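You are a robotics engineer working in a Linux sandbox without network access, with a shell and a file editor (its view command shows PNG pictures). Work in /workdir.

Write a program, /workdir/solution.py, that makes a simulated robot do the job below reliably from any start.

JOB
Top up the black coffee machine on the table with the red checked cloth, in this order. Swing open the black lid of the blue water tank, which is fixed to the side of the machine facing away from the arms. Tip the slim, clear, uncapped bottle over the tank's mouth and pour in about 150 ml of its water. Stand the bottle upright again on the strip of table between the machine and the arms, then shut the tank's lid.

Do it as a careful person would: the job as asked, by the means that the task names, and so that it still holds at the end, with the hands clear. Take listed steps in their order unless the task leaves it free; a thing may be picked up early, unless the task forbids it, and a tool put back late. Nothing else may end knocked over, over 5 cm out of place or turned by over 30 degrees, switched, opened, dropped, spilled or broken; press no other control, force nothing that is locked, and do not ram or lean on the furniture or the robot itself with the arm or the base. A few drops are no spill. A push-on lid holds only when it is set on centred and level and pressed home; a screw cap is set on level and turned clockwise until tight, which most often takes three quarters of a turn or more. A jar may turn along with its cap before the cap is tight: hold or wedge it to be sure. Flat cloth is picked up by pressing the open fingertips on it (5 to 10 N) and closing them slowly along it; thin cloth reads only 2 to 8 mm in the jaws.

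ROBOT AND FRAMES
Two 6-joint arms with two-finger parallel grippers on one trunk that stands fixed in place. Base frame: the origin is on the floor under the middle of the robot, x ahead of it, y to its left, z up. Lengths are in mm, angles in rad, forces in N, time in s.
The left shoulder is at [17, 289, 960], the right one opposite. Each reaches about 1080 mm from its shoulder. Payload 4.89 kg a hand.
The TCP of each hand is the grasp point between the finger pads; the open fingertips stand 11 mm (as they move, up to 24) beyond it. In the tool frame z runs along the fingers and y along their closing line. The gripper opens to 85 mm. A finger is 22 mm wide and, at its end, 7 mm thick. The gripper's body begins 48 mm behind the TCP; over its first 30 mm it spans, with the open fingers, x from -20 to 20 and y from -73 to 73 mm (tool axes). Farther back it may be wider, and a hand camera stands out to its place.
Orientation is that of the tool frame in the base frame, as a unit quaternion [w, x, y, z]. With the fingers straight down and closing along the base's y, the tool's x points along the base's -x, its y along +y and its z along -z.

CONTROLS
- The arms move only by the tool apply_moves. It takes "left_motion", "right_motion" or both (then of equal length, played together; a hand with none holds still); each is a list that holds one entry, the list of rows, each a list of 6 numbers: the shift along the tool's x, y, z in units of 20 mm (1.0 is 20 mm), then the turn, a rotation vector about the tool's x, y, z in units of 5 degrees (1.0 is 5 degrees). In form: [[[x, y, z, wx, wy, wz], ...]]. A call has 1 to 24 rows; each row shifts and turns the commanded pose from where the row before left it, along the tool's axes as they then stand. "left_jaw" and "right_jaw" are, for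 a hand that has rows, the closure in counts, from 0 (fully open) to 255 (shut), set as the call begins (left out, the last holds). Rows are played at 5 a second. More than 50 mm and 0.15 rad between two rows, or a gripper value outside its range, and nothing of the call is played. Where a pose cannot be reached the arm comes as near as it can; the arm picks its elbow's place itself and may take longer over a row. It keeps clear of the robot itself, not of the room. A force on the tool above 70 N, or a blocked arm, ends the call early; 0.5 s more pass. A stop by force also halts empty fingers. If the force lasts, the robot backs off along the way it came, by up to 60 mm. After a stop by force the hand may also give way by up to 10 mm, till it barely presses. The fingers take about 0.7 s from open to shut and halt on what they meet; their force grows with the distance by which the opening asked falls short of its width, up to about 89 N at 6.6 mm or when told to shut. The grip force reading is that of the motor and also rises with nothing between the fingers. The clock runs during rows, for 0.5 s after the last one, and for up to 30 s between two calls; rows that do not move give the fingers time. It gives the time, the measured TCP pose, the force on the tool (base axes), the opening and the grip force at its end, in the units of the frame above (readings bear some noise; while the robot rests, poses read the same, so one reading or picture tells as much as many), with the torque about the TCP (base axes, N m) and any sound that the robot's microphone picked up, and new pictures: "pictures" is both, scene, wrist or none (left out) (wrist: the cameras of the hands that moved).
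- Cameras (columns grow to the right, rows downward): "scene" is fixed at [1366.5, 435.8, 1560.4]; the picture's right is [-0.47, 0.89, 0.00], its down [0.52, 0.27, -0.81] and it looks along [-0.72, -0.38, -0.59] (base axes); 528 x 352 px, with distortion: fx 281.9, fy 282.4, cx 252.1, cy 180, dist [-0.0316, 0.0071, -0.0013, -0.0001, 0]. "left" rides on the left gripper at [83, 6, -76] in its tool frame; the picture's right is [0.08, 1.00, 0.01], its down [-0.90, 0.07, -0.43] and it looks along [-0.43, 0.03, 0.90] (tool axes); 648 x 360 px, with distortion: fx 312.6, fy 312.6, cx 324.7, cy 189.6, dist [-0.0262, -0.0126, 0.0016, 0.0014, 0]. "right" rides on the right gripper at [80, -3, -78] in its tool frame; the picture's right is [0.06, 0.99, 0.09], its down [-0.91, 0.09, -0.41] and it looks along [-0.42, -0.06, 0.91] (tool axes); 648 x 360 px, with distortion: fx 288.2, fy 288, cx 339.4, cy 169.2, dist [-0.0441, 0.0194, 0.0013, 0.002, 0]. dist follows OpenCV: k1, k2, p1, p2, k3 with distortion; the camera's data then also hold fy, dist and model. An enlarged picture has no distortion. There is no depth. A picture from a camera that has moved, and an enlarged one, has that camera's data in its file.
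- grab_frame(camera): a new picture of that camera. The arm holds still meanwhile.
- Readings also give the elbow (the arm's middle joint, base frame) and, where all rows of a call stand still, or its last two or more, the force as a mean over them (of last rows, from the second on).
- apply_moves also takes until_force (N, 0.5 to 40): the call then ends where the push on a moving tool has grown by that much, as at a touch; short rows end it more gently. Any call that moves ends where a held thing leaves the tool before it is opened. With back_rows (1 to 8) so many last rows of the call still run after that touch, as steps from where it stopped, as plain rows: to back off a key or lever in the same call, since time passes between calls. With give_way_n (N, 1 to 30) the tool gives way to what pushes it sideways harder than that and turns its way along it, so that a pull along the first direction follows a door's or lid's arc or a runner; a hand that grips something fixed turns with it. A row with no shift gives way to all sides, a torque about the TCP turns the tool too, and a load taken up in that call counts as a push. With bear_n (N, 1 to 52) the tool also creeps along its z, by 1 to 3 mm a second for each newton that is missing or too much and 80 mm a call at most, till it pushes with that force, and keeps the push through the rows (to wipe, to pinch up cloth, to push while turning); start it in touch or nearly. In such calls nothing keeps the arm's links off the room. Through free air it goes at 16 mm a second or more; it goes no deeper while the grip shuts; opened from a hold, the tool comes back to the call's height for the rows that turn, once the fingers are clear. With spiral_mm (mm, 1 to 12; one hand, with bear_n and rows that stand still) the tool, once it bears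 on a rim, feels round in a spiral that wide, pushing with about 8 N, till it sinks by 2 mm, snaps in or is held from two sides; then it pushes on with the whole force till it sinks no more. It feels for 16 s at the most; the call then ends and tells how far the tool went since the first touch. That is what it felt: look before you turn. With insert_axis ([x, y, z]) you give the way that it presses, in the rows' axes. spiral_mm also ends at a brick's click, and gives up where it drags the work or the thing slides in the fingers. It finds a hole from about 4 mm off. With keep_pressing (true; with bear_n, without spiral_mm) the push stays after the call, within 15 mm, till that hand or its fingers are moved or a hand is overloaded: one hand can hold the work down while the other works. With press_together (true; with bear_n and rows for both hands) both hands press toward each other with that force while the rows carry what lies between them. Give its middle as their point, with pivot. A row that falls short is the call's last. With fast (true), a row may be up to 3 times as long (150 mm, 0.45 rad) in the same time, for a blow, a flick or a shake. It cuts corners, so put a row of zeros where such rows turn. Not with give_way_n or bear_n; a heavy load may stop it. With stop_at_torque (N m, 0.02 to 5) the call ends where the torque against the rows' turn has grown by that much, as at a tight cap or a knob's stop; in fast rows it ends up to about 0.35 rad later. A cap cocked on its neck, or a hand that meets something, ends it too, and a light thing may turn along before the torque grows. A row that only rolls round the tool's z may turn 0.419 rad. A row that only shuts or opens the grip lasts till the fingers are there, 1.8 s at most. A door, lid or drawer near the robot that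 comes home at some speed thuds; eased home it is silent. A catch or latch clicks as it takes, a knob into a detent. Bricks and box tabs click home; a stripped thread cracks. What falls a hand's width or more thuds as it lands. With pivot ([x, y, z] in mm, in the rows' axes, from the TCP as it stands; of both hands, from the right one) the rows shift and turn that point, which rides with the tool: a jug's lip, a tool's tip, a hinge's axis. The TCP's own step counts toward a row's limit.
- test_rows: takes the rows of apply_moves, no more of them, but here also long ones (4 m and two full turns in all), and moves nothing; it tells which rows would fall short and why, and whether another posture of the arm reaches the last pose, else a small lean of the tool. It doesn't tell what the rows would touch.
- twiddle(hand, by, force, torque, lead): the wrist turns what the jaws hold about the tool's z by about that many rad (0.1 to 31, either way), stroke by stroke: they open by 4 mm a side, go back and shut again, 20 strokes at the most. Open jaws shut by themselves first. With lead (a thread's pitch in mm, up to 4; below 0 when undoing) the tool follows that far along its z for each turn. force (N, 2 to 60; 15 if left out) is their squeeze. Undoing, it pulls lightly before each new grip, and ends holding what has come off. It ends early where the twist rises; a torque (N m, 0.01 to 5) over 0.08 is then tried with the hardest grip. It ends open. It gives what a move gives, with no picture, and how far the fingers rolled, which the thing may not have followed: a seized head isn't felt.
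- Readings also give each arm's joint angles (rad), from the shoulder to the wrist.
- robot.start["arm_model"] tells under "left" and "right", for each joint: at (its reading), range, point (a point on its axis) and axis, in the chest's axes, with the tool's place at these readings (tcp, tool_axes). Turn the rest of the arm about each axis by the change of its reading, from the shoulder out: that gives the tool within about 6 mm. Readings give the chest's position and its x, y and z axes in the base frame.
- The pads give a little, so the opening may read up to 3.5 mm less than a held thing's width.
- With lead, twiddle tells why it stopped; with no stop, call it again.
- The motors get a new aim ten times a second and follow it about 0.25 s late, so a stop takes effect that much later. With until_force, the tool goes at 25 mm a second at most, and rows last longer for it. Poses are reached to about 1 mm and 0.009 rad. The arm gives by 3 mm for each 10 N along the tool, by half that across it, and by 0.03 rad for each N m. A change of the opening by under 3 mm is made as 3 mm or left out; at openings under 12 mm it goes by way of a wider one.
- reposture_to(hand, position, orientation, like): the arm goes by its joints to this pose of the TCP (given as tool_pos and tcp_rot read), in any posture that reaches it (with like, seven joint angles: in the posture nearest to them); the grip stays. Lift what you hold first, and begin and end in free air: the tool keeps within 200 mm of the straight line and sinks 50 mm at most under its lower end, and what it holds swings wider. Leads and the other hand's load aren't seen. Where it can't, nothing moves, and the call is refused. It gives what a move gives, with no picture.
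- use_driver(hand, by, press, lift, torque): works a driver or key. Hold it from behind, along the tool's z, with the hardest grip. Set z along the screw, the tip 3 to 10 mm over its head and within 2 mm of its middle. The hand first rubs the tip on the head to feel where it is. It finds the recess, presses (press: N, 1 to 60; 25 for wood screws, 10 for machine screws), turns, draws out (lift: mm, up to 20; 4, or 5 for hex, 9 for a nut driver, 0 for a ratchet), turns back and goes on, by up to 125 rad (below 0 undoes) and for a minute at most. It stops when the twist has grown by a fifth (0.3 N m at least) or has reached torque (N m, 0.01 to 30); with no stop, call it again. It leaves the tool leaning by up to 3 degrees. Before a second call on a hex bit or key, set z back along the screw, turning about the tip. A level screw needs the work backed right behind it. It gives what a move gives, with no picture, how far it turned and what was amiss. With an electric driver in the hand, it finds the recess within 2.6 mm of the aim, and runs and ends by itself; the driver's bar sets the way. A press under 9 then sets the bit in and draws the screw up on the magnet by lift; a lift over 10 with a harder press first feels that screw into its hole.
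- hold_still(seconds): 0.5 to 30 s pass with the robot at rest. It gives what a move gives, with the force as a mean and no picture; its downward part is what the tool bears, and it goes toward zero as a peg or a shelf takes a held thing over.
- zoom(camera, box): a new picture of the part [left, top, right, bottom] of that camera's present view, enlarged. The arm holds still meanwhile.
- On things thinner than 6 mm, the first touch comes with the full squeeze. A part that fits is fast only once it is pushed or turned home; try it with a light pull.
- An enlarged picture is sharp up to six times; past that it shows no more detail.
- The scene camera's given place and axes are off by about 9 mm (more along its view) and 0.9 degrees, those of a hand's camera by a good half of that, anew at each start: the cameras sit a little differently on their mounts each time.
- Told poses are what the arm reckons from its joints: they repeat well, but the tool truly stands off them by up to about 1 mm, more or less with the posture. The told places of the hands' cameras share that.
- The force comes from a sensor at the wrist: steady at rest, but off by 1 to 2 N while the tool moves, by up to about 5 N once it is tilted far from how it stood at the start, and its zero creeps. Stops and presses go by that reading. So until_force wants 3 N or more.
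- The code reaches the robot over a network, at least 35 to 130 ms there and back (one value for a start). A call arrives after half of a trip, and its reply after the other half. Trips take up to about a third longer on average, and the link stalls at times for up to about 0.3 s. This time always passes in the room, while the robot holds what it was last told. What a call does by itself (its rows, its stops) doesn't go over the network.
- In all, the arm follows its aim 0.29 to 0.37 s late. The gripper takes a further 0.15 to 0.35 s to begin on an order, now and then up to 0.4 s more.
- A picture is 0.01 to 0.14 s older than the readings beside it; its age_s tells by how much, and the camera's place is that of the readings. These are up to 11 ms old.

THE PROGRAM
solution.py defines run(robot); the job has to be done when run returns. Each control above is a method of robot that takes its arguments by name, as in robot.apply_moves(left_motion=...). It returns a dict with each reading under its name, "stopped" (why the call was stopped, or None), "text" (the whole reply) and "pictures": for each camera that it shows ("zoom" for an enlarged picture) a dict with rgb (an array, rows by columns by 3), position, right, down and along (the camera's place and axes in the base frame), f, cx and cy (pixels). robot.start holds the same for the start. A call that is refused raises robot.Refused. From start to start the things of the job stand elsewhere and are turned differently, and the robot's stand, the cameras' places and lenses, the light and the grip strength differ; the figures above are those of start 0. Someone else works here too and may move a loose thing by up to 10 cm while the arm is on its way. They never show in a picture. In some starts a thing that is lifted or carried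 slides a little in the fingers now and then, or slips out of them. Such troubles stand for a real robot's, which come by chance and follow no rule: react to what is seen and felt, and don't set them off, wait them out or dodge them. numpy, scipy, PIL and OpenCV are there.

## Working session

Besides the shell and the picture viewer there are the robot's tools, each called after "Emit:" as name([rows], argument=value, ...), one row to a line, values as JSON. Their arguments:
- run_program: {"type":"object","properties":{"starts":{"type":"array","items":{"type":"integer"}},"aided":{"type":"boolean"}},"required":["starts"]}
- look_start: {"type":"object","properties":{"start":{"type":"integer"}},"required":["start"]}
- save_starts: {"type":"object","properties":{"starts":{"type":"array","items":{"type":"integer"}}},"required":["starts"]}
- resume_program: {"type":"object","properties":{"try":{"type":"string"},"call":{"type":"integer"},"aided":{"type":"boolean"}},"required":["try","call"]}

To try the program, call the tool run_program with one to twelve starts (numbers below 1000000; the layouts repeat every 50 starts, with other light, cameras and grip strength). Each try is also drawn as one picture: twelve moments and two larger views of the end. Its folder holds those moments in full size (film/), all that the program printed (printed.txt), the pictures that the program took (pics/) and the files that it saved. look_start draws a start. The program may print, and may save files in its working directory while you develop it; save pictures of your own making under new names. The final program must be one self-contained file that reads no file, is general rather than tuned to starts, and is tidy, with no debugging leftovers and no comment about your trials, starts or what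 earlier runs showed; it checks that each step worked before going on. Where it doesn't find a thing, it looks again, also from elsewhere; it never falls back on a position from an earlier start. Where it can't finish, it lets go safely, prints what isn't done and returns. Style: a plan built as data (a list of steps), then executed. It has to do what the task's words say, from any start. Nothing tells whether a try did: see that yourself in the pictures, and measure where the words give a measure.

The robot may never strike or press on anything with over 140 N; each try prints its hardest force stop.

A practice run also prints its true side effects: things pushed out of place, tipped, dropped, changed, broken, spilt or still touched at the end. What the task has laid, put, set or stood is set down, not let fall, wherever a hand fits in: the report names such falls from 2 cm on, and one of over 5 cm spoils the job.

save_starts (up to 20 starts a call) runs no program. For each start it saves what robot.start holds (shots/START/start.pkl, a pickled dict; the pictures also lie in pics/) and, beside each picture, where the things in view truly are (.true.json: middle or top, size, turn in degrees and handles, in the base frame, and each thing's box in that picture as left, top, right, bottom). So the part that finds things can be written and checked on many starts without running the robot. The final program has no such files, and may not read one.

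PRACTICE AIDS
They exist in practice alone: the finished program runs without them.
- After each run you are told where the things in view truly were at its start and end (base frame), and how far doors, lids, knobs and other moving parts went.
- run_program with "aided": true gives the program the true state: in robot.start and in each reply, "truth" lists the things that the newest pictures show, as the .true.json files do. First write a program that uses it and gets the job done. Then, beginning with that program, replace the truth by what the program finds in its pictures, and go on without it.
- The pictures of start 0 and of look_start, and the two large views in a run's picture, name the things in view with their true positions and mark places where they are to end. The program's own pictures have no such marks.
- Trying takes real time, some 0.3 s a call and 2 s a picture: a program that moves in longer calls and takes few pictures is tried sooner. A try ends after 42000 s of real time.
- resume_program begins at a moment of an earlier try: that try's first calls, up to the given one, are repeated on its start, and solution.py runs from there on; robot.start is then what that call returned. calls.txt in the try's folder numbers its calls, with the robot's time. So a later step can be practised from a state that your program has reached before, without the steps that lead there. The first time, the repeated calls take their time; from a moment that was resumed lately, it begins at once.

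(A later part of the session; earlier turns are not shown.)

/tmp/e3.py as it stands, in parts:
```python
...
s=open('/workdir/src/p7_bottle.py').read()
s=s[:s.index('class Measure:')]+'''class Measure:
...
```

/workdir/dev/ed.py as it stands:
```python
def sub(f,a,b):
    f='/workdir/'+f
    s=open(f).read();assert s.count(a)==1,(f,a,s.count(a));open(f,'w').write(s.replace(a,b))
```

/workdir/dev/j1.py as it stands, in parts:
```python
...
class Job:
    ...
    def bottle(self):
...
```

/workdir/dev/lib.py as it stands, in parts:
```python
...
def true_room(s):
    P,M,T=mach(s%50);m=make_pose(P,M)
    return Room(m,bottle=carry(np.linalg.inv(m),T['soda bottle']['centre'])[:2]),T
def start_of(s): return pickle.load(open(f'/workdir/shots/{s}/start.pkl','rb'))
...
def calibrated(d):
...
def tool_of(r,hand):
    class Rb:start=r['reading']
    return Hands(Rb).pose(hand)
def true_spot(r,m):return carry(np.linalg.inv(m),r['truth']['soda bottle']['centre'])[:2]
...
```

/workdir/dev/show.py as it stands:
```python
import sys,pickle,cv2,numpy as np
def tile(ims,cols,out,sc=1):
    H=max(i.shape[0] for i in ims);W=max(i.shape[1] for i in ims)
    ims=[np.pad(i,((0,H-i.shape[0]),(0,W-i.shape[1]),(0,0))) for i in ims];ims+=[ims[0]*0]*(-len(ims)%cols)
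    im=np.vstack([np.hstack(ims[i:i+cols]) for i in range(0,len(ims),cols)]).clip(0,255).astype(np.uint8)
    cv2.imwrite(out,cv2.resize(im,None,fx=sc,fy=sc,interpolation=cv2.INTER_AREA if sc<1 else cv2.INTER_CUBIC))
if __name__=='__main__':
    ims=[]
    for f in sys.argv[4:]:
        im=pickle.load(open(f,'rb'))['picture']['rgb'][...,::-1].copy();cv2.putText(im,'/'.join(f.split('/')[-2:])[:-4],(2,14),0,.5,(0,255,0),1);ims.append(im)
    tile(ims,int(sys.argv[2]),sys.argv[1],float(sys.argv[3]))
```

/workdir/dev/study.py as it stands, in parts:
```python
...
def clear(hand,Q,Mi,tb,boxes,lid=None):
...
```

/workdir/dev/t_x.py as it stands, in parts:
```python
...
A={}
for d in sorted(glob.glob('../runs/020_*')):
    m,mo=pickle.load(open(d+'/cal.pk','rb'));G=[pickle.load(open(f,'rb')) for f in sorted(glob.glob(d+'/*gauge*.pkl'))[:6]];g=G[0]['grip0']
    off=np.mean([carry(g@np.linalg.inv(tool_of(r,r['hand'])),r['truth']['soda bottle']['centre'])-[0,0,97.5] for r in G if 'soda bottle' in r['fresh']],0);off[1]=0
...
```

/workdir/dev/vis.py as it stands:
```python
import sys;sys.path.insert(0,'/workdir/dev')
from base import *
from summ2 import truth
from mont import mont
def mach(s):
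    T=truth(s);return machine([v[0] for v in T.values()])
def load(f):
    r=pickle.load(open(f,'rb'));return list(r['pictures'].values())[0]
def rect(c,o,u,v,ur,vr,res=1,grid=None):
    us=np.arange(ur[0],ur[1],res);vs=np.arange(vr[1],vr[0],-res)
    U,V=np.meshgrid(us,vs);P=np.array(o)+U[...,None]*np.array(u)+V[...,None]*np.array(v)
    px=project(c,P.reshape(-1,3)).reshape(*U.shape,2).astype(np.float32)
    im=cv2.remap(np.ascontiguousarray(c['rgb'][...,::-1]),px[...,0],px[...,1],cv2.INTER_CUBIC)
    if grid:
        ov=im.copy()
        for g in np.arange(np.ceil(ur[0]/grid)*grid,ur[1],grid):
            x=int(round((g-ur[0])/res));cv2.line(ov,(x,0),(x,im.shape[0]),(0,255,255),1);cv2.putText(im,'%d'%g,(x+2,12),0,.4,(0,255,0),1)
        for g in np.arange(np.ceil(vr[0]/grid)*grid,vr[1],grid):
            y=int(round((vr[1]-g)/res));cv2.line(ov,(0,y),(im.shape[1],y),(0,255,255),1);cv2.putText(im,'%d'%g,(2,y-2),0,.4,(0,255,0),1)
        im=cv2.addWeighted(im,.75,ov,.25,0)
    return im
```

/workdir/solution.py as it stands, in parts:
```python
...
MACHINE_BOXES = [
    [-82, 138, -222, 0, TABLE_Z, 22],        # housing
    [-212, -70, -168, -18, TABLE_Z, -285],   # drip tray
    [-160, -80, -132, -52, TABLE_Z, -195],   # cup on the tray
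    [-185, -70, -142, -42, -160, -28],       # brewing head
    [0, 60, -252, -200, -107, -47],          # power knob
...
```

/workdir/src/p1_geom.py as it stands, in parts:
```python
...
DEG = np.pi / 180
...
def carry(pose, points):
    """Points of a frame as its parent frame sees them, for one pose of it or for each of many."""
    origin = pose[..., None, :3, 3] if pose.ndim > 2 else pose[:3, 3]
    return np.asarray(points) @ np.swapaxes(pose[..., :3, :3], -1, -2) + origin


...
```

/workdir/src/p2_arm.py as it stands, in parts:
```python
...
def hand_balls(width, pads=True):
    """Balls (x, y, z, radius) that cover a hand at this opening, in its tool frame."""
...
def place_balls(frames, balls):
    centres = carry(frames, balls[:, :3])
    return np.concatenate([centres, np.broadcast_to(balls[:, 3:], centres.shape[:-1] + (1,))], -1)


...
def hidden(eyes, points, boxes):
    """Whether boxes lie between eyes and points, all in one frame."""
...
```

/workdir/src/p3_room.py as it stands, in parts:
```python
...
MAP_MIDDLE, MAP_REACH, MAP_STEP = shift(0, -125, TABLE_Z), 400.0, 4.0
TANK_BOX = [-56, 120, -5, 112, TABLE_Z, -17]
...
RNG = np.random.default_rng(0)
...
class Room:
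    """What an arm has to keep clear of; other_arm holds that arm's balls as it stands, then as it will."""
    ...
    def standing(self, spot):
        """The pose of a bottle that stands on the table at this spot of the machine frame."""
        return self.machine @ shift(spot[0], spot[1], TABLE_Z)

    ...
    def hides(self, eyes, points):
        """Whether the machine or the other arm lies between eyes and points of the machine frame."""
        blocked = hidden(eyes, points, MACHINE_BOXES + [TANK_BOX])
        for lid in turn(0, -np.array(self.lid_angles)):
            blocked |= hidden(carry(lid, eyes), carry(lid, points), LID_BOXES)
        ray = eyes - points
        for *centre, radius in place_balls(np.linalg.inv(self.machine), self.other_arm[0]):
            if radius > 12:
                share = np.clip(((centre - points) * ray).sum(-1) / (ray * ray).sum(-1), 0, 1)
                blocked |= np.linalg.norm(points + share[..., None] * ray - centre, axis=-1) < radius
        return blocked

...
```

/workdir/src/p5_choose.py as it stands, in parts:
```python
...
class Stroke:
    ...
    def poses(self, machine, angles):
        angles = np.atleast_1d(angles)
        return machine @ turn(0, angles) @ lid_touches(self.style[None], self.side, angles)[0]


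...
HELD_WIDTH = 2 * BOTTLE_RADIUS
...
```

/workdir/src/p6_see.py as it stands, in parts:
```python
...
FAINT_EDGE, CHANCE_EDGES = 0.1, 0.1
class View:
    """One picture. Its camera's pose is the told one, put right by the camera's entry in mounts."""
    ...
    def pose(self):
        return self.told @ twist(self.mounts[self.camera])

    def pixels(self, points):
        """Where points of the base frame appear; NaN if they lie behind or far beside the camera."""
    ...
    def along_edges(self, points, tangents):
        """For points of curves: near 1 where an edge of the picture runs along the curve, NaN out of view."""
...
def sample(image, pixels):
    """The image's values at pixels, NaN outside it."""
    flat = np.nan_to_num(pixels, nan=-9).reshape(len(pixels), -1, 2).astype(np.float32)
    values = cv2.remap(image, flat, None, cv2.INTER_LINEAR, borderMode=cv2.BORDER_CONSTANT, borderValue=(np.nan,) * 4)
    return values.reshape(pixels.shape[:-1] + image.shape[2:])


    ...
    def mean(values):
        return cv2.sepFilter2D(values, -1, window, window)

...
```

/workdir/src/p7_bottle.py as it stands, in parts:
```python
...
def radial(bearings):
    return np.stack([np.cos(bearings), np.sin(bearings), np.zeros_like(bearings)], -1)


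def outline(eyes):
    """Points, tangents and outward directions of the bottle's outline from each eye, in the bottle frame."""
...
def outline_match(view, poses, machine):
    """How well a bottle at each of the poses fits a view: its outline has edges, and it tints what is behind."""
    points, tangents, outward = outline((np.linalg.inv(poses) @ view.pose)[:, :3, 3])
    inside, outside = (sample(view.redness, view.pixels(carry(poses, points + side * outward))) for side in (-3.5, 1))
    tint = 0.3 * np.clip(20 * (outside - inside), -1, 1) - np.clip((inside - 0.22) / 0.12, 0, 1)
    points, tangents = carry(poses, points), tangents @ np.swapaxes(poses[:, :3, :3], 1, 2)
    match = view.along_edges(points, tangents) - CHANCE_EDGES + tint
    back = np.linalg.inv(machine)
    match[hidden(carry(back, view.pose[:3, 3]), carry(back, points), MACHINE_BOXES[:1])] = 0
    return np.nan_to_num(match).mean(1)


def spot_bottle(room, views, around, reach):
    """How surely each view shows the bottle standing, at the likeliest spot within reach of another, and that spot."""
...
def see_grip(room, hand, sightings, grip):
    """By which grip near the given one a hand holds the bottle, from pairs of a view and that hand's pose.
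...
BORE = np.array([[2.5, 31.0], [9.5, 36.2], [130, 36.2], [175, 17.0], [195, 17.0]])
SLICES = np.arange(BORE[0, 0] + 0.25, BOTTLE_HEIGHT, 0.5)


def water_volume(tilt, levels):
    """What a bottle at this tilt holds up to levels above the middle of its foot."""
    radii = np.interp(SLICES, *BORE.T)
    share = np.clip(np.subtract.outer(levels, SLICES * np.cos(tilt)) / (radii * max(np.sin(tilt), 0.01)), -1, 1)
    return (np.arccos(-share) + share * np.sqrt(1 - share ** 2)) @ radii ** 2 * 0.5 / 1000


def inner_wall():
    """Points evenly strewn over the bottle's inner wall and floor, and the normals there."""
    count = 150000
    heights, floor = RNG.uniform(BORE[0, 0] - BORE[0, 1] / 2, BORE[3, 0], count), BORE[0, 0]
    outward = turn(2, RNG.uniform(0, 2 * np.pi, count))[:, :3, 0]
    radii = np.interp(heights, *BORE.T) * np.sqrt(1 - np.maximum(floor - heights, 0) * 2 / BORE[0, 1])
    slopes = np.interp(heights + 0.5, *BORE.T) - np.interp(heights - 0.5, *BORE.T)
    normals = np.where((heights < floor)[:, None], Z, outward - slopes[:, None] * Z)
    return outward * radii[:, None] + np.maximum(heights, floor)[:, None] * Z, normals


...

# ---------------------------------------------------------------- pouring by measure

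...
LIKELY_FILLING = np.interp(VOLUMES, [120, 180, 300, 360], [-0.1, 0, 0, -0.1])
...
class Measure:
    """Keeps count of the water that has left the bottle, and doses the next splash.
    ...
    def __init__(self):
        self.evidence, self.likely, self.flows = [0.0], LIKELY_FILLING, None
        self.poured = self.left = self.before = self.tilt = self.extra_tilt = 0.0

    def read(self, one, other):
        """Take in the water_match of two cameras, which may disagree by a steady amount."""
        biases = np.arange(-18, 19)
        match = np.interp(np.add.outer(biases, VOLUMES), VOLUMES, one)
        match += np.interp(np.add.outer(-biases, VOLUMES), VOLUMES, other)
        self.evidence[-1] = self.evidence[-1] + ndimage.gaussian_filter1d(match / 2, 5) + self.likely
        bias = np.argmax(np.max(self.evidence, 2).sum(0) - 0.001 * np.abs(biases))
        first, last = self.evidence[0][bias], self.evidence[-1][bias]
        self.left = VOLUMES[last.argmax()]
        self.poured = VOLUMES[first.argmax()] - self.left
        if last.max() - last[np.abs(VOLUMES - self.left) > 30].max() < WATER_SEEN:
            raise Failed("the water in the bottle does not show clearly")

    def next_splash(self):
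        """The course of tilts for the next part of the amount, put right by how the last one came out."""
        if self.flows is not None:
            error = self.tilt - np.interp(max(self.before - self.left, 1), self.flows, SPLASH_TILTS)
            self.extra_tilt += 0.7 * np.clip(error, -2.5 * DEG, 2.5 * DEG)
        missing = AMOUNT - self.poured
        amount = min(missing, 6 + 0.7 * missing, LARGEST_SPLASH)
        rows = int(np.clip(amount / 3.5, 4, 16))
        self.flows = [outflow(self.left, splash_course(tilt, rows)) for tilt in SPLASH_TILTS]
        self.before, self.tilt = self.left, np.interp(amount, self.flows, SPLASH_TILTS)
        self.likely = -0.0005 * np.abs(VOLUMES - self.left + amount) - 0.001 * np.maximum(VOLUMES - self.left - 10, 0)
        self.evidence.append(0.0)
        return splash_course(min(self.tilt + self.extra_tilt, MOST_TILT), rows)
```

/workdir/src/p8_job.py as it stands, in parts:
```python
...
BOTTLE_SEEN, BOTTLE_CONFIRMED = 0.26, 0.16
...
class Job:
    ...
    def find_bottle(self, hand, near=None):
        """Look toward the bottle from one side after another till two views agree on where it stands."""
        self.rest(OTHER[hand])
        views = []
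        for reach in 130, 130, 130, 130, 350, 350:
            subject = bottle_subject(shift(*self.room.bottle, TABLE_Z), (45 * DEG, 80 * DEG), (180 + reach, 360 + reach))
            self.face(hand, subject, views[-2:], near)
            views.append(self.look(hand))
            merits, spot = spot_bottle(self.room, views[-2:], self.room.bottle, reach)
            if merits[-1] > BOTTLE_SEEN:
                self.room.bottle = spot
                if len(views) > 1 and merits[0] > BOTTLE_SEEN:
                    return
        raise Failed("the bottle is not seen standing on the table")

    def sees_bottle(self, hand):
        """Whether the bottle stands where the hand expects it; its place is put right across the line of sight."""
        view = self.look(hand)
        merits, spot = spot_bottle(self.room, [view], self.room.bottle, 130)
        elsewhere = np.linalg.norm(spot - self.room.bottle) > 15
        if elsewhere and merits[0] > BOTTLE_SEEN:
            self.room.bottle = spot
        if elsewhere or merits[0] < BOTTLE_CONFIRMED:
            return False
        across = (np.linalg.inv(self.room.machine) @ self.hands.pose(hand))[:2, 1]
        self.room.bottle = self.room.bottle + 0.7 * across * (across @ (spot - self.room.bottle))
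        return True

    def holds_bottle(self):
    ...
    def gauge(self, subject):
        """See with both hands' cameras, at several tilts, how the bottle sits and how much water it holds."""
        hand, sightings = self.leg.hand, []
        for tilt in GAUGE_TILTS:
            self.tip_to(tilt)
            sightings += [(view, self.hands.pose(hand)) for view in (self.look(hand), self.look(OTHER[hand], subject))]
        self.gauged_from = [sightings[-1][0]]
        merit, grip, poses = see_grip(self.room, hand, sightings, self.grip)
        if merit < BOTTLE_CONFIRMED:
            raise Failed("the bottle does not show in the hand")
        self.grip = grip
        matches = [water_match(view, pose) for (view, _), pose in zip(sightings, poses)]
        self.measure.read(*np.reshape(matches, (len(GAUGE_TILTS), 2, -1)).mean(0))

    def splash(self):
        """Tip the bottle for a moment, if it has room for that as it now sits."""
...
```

```bash
cd /workdir/dev; export OMP_NUM_THREADS=1 OPENBLAS_NUM_THREADS=1; cat > t_sg.py <<'E'
from t_gauge import *
import lib
OFF=eval(sys.argv[1]);TI=eval(sys.argv[2])
def om(view, poses, machine):
    points, tangents, outward = outline((np.linalg.inv(poses) @ view.pose)[:, :3, 3])
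    inside, outside = (sample(view.redness, view.pixels(carry(poses, points + side * outward))) for side in TI)
    tint = 0.3 * np.clip(20 * (outside - inside), -1, 1) - np.clip((inside - 0.22) / 0.12, 0, 1)
    tangents = tangents @ np.swapaxes(poses[:, :3, :3], 1, 2)
    match = np.mean([view.along_edges(carry(poses, points+k*outward), tangents) for k in OFF],0) - CHANCE_EDGES + tint
    back = np.linalg.inv(machine)
    match[hidden(carry(back, view.pose[:3, 3]), carry(back, carry(poses,points)), MACHINE_BOXES[:1])] = 0
    return np.nan_to_num(match).mean(1)
lib.outline_match=om;E=[]
for d in sorted(glob.glob('../runs/020_*')+['../runs/019_start%d'%k for k in (202,207,225,228,213,219)]):
    m,mo=pickle.load(open(d+'/cal.pk','rb'));G=[pickle.load(open(f,'rb')) for f in sorted(glob.glob(d+'/*gauge*.pkl'))[-6:]]
    S=[(View(r['camera'],r['picture'],mo),tool_of(r,r['hand'])) for r in G];t=time.time()
    me,g,P=see_grip(Room(m),G[0]['hand'],S,G[0]['grip0'])
    e=np.mean([np.r_[carry(g@np.linalg.inv(s[1]),r['truth']['soda bottle']['centre'])-[0,0,97.5],r['truth']['soda bottle']['tilt']-np.arccos((s[1]@np.linalg.inv(g))[2,2])/DEG] for r,s in zip(G,S) if 'soda bottle' in r['fresh']],0);E.append(e)
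    print(d[-3:],'ud'[int(g[2,0]<0)],'%.2f'%me,e.round(1),'%.0fs'%(time.time()-t),flush=True)
print(np.mean(E,0),np.std(E,0))
E
python t_sg.py "[-1.8]" "(-3.5,1)" > /tmp/a.txt & python t_sg.py "[-3.3,-.5]" "(-3.5,1)" > /tmp/b.txt; wait; paste /tmp/a.txt /tmp/b.txt
```

```text
202 u 0.38 [-0.8 -1.5 -0.6  0.3] 3s	202 u 0.35 [ 0.9 -0.3  0.1  0.3] 4s
207 d 0.41 [ 2.   2.  -1.3  0.8] 3s	207 d 0.40 [ 1.7  0.5 -1.3  0.5] 4s
213 d 0.44 [-1.  -1.9 -3.1 -0.2] 3s	213 d 0.40 [-2.2 -0.9 -3.5 -0.3] 4s
219 d 0.51 [-0.9  0.8 -1.2 -0.3] 3s	219 d 0.46 [-1.7  1.9 -1.3 -0.3] 4s
225 d 0.39 [-1.3 -0.4 -2.2 -0.1] 3s	225 d 0.36 [-1.4  0.2 -3.   0.5] 4s
228 d 0.45 [ 3.7  0.8 -0.5 -0.1] 3s	228 d 0.40 [-1.6  1.8 -0.8  0.1] 4s
220 d 0.30 [-2.8 -0.7 -0.  -0.9] 3s	220 d 0.28 [ 0.9 -0.8 -2.7 -0. ] 4s
301 d 0.35 [-1.1 -1.8 -2.8  0.2] 3s	301 d 0.29 [-0.4 -0.4 -3.1 -0.1] 4s
303 u 0.37 [ 1.8 -2.1 -1.6  0.4] 3s	303 u 0.34 [-0.9 -0.5 -2.   0.1] 5s
309 u 0.33 [ 0.1  0.2 -2.3  0.3] 3s	309 u 0.32 [-1.4 -0.1 -2.2  0.2] 4s
311 u 0.38 [-1.3 -0.5 -0.8 -0.2] 3s	311 u 0.35 [2.4 0.2 0.9 0.1] 4s
313 d 0.33 [-0.8  0.6  0.9 -0.1] 3s	313 d 0.30 [-0.1 -0.3 -0.4 -0.1] 4s
314 d 0.28 [-1.2 -0.2  1.8  0.5] 4s	314 d 0.25 [ 1.9 -0.1  0.3  0.3] 4s
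319 u 0.23 [-0.6  0.9  0.4 -0.3] 4s	319 u 0.20 [0.6 0.1 1.5 0. ] 4s
322 u 0.43 [-0.1 -1.   0.2  0.6] 4s	322 u 0.40 [ 1.2 -0.9  1.4 -0.3] 4s
325 u 0.27 [ 2.4 -0.1  2.9 -1.4] 3s	325 u 0.24 [-0.1 -0.7  0.4 -0.8] 4s
326 u 0.51 [ 1.9 -1.3  0.9 -1.2] 3s	326 u 0.47 [ 1.3 -1.6  0.5 -1.1] 4s
328 d 0.37 [ 1.1  0.4 -3.   0.7] 3s	328 d 0.34 [ 1.3 -0.3 -2.9  0.2] 4s
[ 0.06 -0.32 -0.69 -0.06] [1.64 1.09 1.64 0.62]	[ 0.12 -0.13 -1.02 -0.04] [1.38 0.85 1.61 0.39]
```

```bash
cd /workdir/dev; export OMP_NUM_THREADS=1 OPENBLAS_NUM_THREADS=1; python - <<'E'
from ed import sub
sub('src/p7_bottle.py','''    """How well a bottle at each of the poses fits a view: its outline has edges, and it tints what is behind."""''','''    """How well a bottle at each of the poses fits a view: its wall shows two edges, and it tints what is behind."""''')
sub('src/p7_bottle.py','''    inside, outside = (sample(view.redness, view.pixels(carry(poses, points + side * outward))) for side in (-3.5, 1))
    tint = 0.3 * np.clip(20 * (outside - inside), -1, 1) - np.clip((inside - 0.22) / 0.12, 0, 1)
    points, tangents = carry(poses, points), tangents @ np.swapaxes(poses[:, :3, :3], 1, 2)
    match = view.along_edges(points, tangents) - CHANCE_EDGES + tint
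''','''    axes = np.swapaxes(poses[:, :3, :3], 1, 2)
    points, tangents, outward = carry(poses, points), tangents @ axes, outward @ axes
    inside, outside = (sample(view.redness, view.pixels(points + mm * outward)) for mm in (-3.5, 1))
    tint = 0.3 * np.clip(20 * (outside - inside), -1, 1) - np.clip((inside - 0.22) / 0.12, 0, 1)
    match = sum(view.along_edges(points + mm * outward, tangents) for mm in (-3.3, -0.5)) / 2 - CHANCE_EDGES + tint
''')
s=open('../src/p7_bottle.py').read();a=s.index('def inner_wall');b=s.index('# ---------------------------------------------------------------- pouring by')
s=s[:a]+'''def inner_wall(count=150000):
    """Points evenly strewn over the bottle's inner wall and floor, and the outward normals there."""
    heights, floor = RNG.uniform(BORE[0, 0] - BORE[0, 1] / 2, BORE[3, 0], count), BORE[0, 0]
    outward = radial(RNG.uniform(0, 2 * np.pi, count))
    radii = np.interp(heights, *BORE.T) * np.sqrt(1 - np.maximum(floor - heights, 0) * 2 / BORE[0, 1])
    slopes = np.interp(heights + 0.5, *BORE.T) - np.interp(heights - 0.5, *BORE.T)
    normals = np.where((heights < floor)[:, None], -Z, outward - slopes[:, None] * Z)
    return outward * radii[:, None] + np.maximum(heights, floor)[:, None] * Z, normals


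def water_match(view, pose, hand=()):
    """For each of the VOLUMES, how well the line where so much water meets the wall fits the view.

    Only that part of the line counts which lies neither behind the hand's balls nor behind water.
    """
    points, normals = inner_wall()
    points, normals, eye = carry(pose, points), normals @ pose[:3, :3].T, view.pose[:3, 3]
    tangents, rays = np.cross(normals, Z), eye - points
    match = view.along_edges(points.reshape(500, -1, 3), tangents.reshape(500, -1, 3)).ravel()
    seen = np.isfinite(match) & ((rays[:, 2] > 0) | ((rays * normals).sum(1) > 0)) & ~screened(eye, points, hand)
    weights = seen * np.linalg.norm(np.cross(tangents, rays), axis=1) / np.linalg.norm(rays, axis=1)
    levels = np.arange(-40, 140, 0.25)
    bins = np.searchsorted(levels + 0.125, points[:, 2] - pose[2, 3])
    total, length = (ndimage.gaussian_filter1d(np.bincount(bins, values, len(levels))[:len(levels)], 1.5)
                     for values in (np.nan_to_num(match - CHANCE_EDGES) * weights, weights))
    return np.interp(VOLUMES, water_volume(np.arccos(min(pose[2, 2], 1)), levels), total / (length + 80))


'''+s[b:]
s=s.replace('''BOTTLE_HEIGHT, 0.5)
''','''BOTTLE_HEIGHT, 0.5)
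VOLUMES = np.arange(4.0, 450.0)
''')
open('../src/p7_bottle.py','w').write(s)
open('../src/p2_arm.py','a').write('''

def screened(eyes, points, balls):
    """Whether balls lie between eyes and points; those right at an eye are the camera's own and don't count."""
    ray = points - eyes
    length = np.linalg.norm(ray, axis=-1)
    blocked = np.zeros(length.shape, bool)
    for *centre, radius in balls:
        along, away = (ray * (centre - eyes)).sum(-1) / length, np.linalg.norm(centre - eyes, axis=-1)
        blocked |= (away ** 2 - along ** 2 < radius ** 2) & (along > 30) & (along < length)
    return blocked
''')
sub('src/p3_room.py','''        blocked = hidden(eyes, points, MACHINE_BOXES + [TANK_BOX])
''','''        arm = place_balls(np.linalg.inv(self.machine), self.other_arm[0])
        blocked = hidden(eyes, points, MACHINE_BOXES + [TANK_BOX]) | screened(eyes, points, arm[arm[:, 3] > 10])
''')
sub('src/p3_room.py','''        ray = eyes - points
        for *centre, radius in place_balls(np.linalg.inv(self.machine), self.other_arm[0]):
            if radius > 12:
                share = np.clip(((centre - points) * ray).sum(-1) / (ray * ray).sum(-1), 0, 1)
                blocked |= np.linalg.norm(points + share[..., None] * ray - centre, axis=-1) < radius
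''','')
E
cat > t_sb.py <<'E'
from t_gauge import *
for d in sys.argv[1:]:
    m,mo=pickle.load(open(d+'/cal.pk','rb'));room=Room(m);o=[];L=lambda p:[pickle.load(open(f,'rb')) for f in sorted(glob.glob(d+'/0*'+p+'*.pkl'))];V=lambda r:View(r['camera'],r['picture'],mo)
    R=L('survey');me,sp=spot_bottle(room,[V(r) for r in R],MAP_MIDDLE[:2,3],250);o.append('S %.2f %s'%(np.sort(me)[-2],(sp-true_spot(R[-1],m)).round()))
    R=L('find')[:2];t=true_spot(R[-1],m);me,sp=spot_bottle(room,[V(r) for r in R],t+[40,-50],130);o.append('F %s %s'%(me,(sp-t).round()))
    for r in L('sees'):
        t=true_spot(r,m);me,sp=spot_bottle(room,[V(r)],t+[40,-50],130);o.append('%.2f %s'%(me[0],(sp-t).round()))
    print(d[-3:],' '.join(o).replace('. ',' ').replace('.]',']'),flush=True)
E
python t_sb.py ../runs/020_start2* ../runs/020_start30* ../runs/020_start31[13] > /tmp/a.txt & python t_sb.py ../runs/020_start31[49] ../runs/020_start32* > /tmp/b.txt; wait; cat /tmp/a.txt /tmp/b.txt
```

```text
220 S 0.60 [2 0] F [0.56 0.65] [0 1] 0.59 [0 1] 0.54 [1 2] 0.50 [4 1]
301 S 0.62 [ 1 -1] F [0.51 0.53] [ 2 -1] 0.52 [ 4 -3] 0.44 [ 3 -2] 0.43 [-0 -3] 0.47 [ 0 -2] 0.44 [ 1 -2] 0.44 [ 1 -1]
303 S 0.49 [0 1] F [0.52 0.47] [0 1] 0.48 [-0 -2] 0.49 [-1 -2] 0.53 [-1 -3]
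309 S 0.74 [2 1] F [0.68 0.78] [ 2 -1] 0.68 [-0 -2] 0.67 [-0 -2] 0.59 [-1 -3]
311 S 0.64 [-2  0] F [0.49 0.6 ] [-3 -1] 0.55 [-5  2] 0.54 [-4  1] 0.47 [-3  1]
313 S 0.59 [-3  0] F [0.58 0.55] [ 1 -2] 0.53 [ 0 -3] 0.54 [-0 -3] 0.43 [-2 -2] 0.53 [2 2] 0.48 [-1 -4] 0.31 [-5  5]
314 S 0.43 [ 0 -1] F [0.5  0.49] [-0 -1] 0.38 [ 3 -0] 0.34 [ 1 -3] 0.45 [ 2 -2]
319 S 0.58 [-3 -1] F [0.66 0.52] [-1 -2] 0.51 [-1  0] 0.52 [-2  1] 0.53 [-2 -2]
322 S 0.40 [-1  1] F [0.5  0.59] [-1  2] 0.55 [-4  1] 0.51 [-3  2] 0.54 [-3  2]
325 S 0.55 [1 1] F [0.61 0.57] [0 1] 0.49 [-1 -2] 0.38 [2 0] 0.43 [0 3] 0.57 [1 1] 0.58 [1 2] 0.63 [0 1] 0.52 [-0  1] 0.47 [-1  1] 0.52 [-4 -3]
326 S 0.50 [-0 -1] F [0.58 0.63] [-1  0] 0.55 [-3 -1] 0.56 [-3 -1] 0.54 [-0 -1]
328 S 0.52 [-2 -0] F [0.43 0.64] [2 1] 0.55 [1 1] 0.51 [1 1] 0.46 [3 1]
```

```bash
cd /workdir/dev; export OMP_NUM_THREADS=1 OPENBLAS_NUM_THREADS=1; python - <<'E'
from ed import sub
sub('src/p7_bottle.py','''        self.evidence, self.likely, self.flows = [0.0], LIKELY_FILLING, None
        self.poured = self.left = self.before = self.tilt = self.extra_tilt = 0.0
''','''        self.evidence, self.likely, self.previews, self.flows = [0.0], LIKELY_FILLING, [], None
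        self.poured = self.left = self.before = self.tilt = self.extra_tilt = 0.0

    def preview(self, match):
        """Take in the water_match of a view of the standing bottle."""
        self.previews.append(ndimage.gaussian_filter1d(match, 9))
''')
sub('src/p7_bottle.py','''        self.evidence[-1] = self.evidence[-1] + ndimage.gaussian_filter1d(match / 2, 5) + self.likely
''','''        self.evidence[-1] += ndimage.gaussian_filter1d(match / 2, 5) + self.likely + np.mean(self.previews or [0], 0)
''')
sub('src/p7_bottle.py','''        self.evidence.append(0.0)
''','''        self.evidence.append(0.0)
        self.previews.clear()
''')
sub('src/p8_job.py','''                self.room.bottle = spot
                if len(views) > 1 and merits[0] > BOTTLE_SEEN:
                    return
''','''                self.room.bottle = spot
                if len(views) > 1 and merits[0] > BOTTLE_SEEN:
                    for view in views[-2:]:
                        self.measure.preview(water_match(view, self.room.standing(spot)))
                    return
''')
sub('src/p8_job.py','''(spot - self.room.bottle))
        return True''','''(spot - self.room.bottle))
        self.measure.preview(water_match(view, self.room.standing(self.room.bottle)))
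        return True''')
sub('src/p8_job.py','''        matches = [water_match(view, pose) for (view, _), pose in zip(sightings, poses)]
''','''        matches = [water_match(view, pose, place_balls(tool, hand_balls(HELD_WIDTH)))
                   for (view, tool), pose in zip(sightings, poses)]
''')
E
cat > g2.py <<'E'
from lib import *
import os,re
def data(d):
    f=f'../runs/{d}/g2.pk'
    if os.path.exists(f):return pickle.load(open(f,'rb'))
    R,m,mo=calibrated(d);V=lambda r:View(r['camera'],r['picture'],mo);out=[];G=[];grip=None
    for r in R:
        if r['tag'] in('find_bottle','sees_bottle'):out.append(('S',water_match(V(r),Room(m).standing(true_spot(r,m)+RNG.normal(size=2)*1.5))))
        if r['tag']=='gauge':
            G.append((V(r),tool_of(r,r['hand'])))
            if len(G)==6:
                me,grip,P=see_grip(Room(m),r['hand'],G,r['grip0'] if grip is None else grip)
                out.append(('G',np.array([water_match(v,p,place_balls(t,hand_balls(HELD_WIDTH))) for (v,t),p in zip(G,P)]),me));G=[]
    pickle.dump(out,open(f,'wb'));return out
def pk(w,lo=0):
    s=ndimage.gaussian_filter1d(w,5)-(VOLUMES<lo)-(VOLUMES>350);return '%3.0f(%2.0f)'%(VOLUMES[s.argmax()],100*s.max())
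if __name__=='__main__':
  for d in sys.argv[1:]:
    d=d.split('runs/')[-1];M=Measure();o=[];D=data(d);n=sum(x[0]=='G' for x in D);k=0;splash=[True]*n
    if os.path.exists(f'../runs/{d}/log.txt'):
        t=re.findall(r'poured \S+ tilt (\S+)',open(f'../runs/{d}/log.txt').read());splash=[a!=b for a,b in zip(t,t[1:])]+[True]
    if d=='017_start110':splash[0]=False
    for x in D:
        if x[0]=='S':M.preview(x[1]);continue
        if k==0:o.append('S'+pk(np.mean(M.previews,0),120))
        try:M.read(*x[1].reshape(3,2,-1).mean(0));ok=''
        except Failed:ok='!!'
        E=np.array(M.evidence);b=np.argmax(E.max(2).sum(0)-.001*np.abs(np.arange(-18,19)));l=E[-1,b]
        o.append('%3.0f m%2.0f%s'%(M.left,100*(l.max()-l[np.abs(VOLUMES-M.left)>30].max()),ok));res='b%3d =%3.0f'%(b-18,M.poured)
        if splash[k]:M.next_splash()
        k+=1
    print(d[-3:],res,'me%.2f'%min(x[2] for x in D if x[0]=='G'),' | '.join(o),'S'+pk(np.mean(M.previews,0),50) if M.previews else '',flush=True)
E
python g2.py ../runs/020_* ../runs/019_start20* ../runs/019_start21[36] > /tmp/a.txt 2>&1 & python g2.py ../runs/017_* ../runs/019_start21[79] ../runs/019_start22* > /tmp/b.txt 2>&1; wait; cat /tmp/a.txt /tmp/b.txt
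```

```text
220 b -5 =149 me0.28 S271(13) | 268 m21 | 192 m 7 | 193 m 9 | 137 m15 | 123 m13 S124( 7)
301 b -7 =141 me0.30 S226(10) | 224 m16 | 156 m14 | 102 m12 |  83 m12 S 76(11)
303 b  1 =158 me0.34 S221(13) | 214 m13 | 149 m11 |  74 m14 |  58 m12 S 72(11)
309 b -2 =151 me0.31 S263(12) | 256 m19 | 192 m16 | 129 m13 | 107 m12 S 96( 7)
311 b -8 =153 me0.35 S245(10) | 246 m19 | 186 m14 | 119 m15 |  96 m13 S 50( 9)
313 b -6 =160 me0.28 S272(13) | 269 m17 | 197 m 9 | 201 m20 | 142 m10 | 113 m13 S111(13)
314 b  1 =110 me0.24 S222( 5) | 229 m 9 | 194 m 8 | 143 m10 | 119 m11 S114( 7)
319 b -2 =148 me0.20 S214(10) | 222 m18 | 144 m11 |  74 m12 S 87(15)
322 b -6 =150 me0.40 S208( 9) | 212 m15 | 152 m11 |  83 m 6 |  60 m 9 S 50( 9)
325 b 16 =152 me0.25 S237(15) | 237 m23 | 168 m15 | 108 m18 |  85 m16 S 85( 7)
326 b-10 =141 me0.47 S251(11) | 261 m16 | 201 m10 | 152 m 4 | 115 m 9 S 51(12)
328 b -3 =100 me0.30 S226(10) | 228 m17 | 228 m35 | 228 m54 | 200 m 8 | 152 m12 | 128 m 9 S126( 6)
201 b -1 =148 me0.32 S251( 9) | 250 m16 | 185 m10 | 121 m12 | 102 m13 
202 b -4 =159 me0.36 S249(17) | 250 m25 | 173 m 8 | 116 m 6 |  93 m 6 
204 b-13 =147 me0.30 S244( 8) | 234 m17 | 166 m12 | 102 m 7 |  87 m 5 
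207 b -5 =145 me0.38 S277(13) | 280 m19 | 280 m41 | 207 m11 | 144 m14 | 135 m14 
213 b -2 =157 me0.39 S201( 9) | 200 m25 | 125 m14 |  62 m15 |  43 m13 
216 b-12 =150 me0.41 S202(12) | 221 m12 | 161 m 3!! |  81 m10 |  58 m11 
101 b -7 =148 me0.33 S283(15) | 272 m24 | 204 m23 | 141 m20 | 124 m20 S134( 7)
103 b -5 =148 me0.40 S260(11) | 259 m21 | 190 m16 | 130 m13 | 112 m12 S113(10)
105 b -6 =146 me0.33 S237(10) | 227 m11 | 150 m 6 |  99 m 5 |  92 m 6 S 50(12)
106 b -1 =147 me0.40 S218( 7) | 221 m18 | 150 m16 |  85 m13 |  74 m15 S 83(13)
108 b -3 =146 me0.32 S250( 5) | 247 m16 | 172 m13 | 107 m16 | 101 m19 S112(10)
110 b  2 =149 me0.37 S274(12) | 274 m26 | 274 m50 | 203 m16 | 148 m14 | 125 m14 S126(11)
111 b-18 =151 me0.28 S240( 8) | 234 m12 | 151 m 3!! | 100 m 6 |  83 m 5 S 75( 9)
112 b -3 =154 me0.28 S259(11) | 249 m26 | 190 m23 | 124 m20 |  94 m19 S 56(13)
113 b -5 =147 me0.33 S273( 8) | 277 m14 | 214 m12 | 148 m12 | 130 m13 S125(13)
114 b -1 =149 me0.43 S236( 8) | 248 m12 | 190 m 8 | 120 m12 |  98 m15 S 93( 8)
118 b-16 =155 me0.31 S259(13) | 254 m28 | 175 m15 | 127 m16 |  98 m11 S119(19)
125 b  0 =153 me0.34 S244( 8) | 245 m16 | 185 m11 | 120 m15 |  92 m18 S 87(11)
217 b -6 =151 me0.44 S277(15) | 274 m25 | 198 m11 | 142 m13 | 123 m13 
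219 b -4 =155 me0.46 S226( 8) | 216 m20 | 151 m15 |  91 m16 |  60 m19 
220 b -1 =  0 me0.31 S269(13) | 268 m19 | 269 m41 | 269 m60 | 269 m77 
225 b  0 =155 me0.36 S204( 9) | 204 m26 | 129 m17 |  65 m14 |  49 m14 
228 b -3 =158 me0.29 S236(10) | 236 m20 | 236 m45 | 178 m17 | 108 m14 |  78 m13 
229 b -1 =148 me0.45 S241(10) | 243 m27 | 173 m14 | 107 m13 |  96 m14 
```

```bash
cd /workdir && ls && ls src dev && wc src/* && ls -t runs 2>/dev/null | head -30
```

```text
dev
pics
runs
shots
solution.py
src
src_bak1
src_bak2
src_bak3
start0
dev:
aid.py
base.py
cable_views.pk
e1.py
e2.py
e3.py
e4.py
e5.py
e5h.py
e6.py
e7.py
e8.py
e9.py
ed.py
g2.py
j1.py
lib.py
mock.py
mont.py
probe_blk.py
probe_eval.py
probe_fit.py
probe_gen.py
probes.pk
rec.py
show.py
study.py
study2.py
study3.py
study4.py
summ.py
summ2.py
t_ax.py
t_bot.py
t_bot2.py
t_boxes.py
t_cable.py
t_cable2.py
t_cloth.py
t_clut.py
t_cue.py
t_cue2.py
t_cue3.py
t_env.py
t_fit.py
t_fit2.py
t_flow.py
t_gauge.py
t_grip.py
t_hold.py
t_knob.py
t_knob2.py
t_lid.py
t_meas.py
t_ov.py
t_park.py
t_pour.py
t_prof.py
t_relay.py
t_sb.py
t_self.py
t_sg.py
t_spot.py
t_stand.py
t_van.py
t_van2.py
t_van3.py
t_wat.py
t_watch.py
t_weight.py
t_x.py
v_stand.py
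vis.py
w_data.py
w_eval.py

src:
p1_geom.py
p2_arm.py
p3_room.py
p4_hands.py
p5_choose.py
p6_see.py
p7_bottle.py
p8_job.py
   80   386  2672 src/p1_geom.py
  134   980  6535 src/p2_arm.py
  183  1225  9744 src/p3_room.py
   88   473  4406 src/p4_hands.py
  275  1816 13385 src/p5_choose.py
  198  1254 10031 src/p6_see.py
  192  1311 10135 src/p7_bottle.py
  429  2114 20332 src/p8_job.py
 1579  9559 77240 total
019_start216
019_start229
019_start213
019_start228
019_start207
019_start225
019_start204
019_start220
019_start202
019_start219
019_start201
019_start217
020_start328
017_start125
017_start118
020_start326
017_start114
020_start325
017_start113
020_start322
017_start112
020_start319
020_start314
017_start111
020_start313
017_start110
020_start311
017_start108
020_start309
017_start106
```

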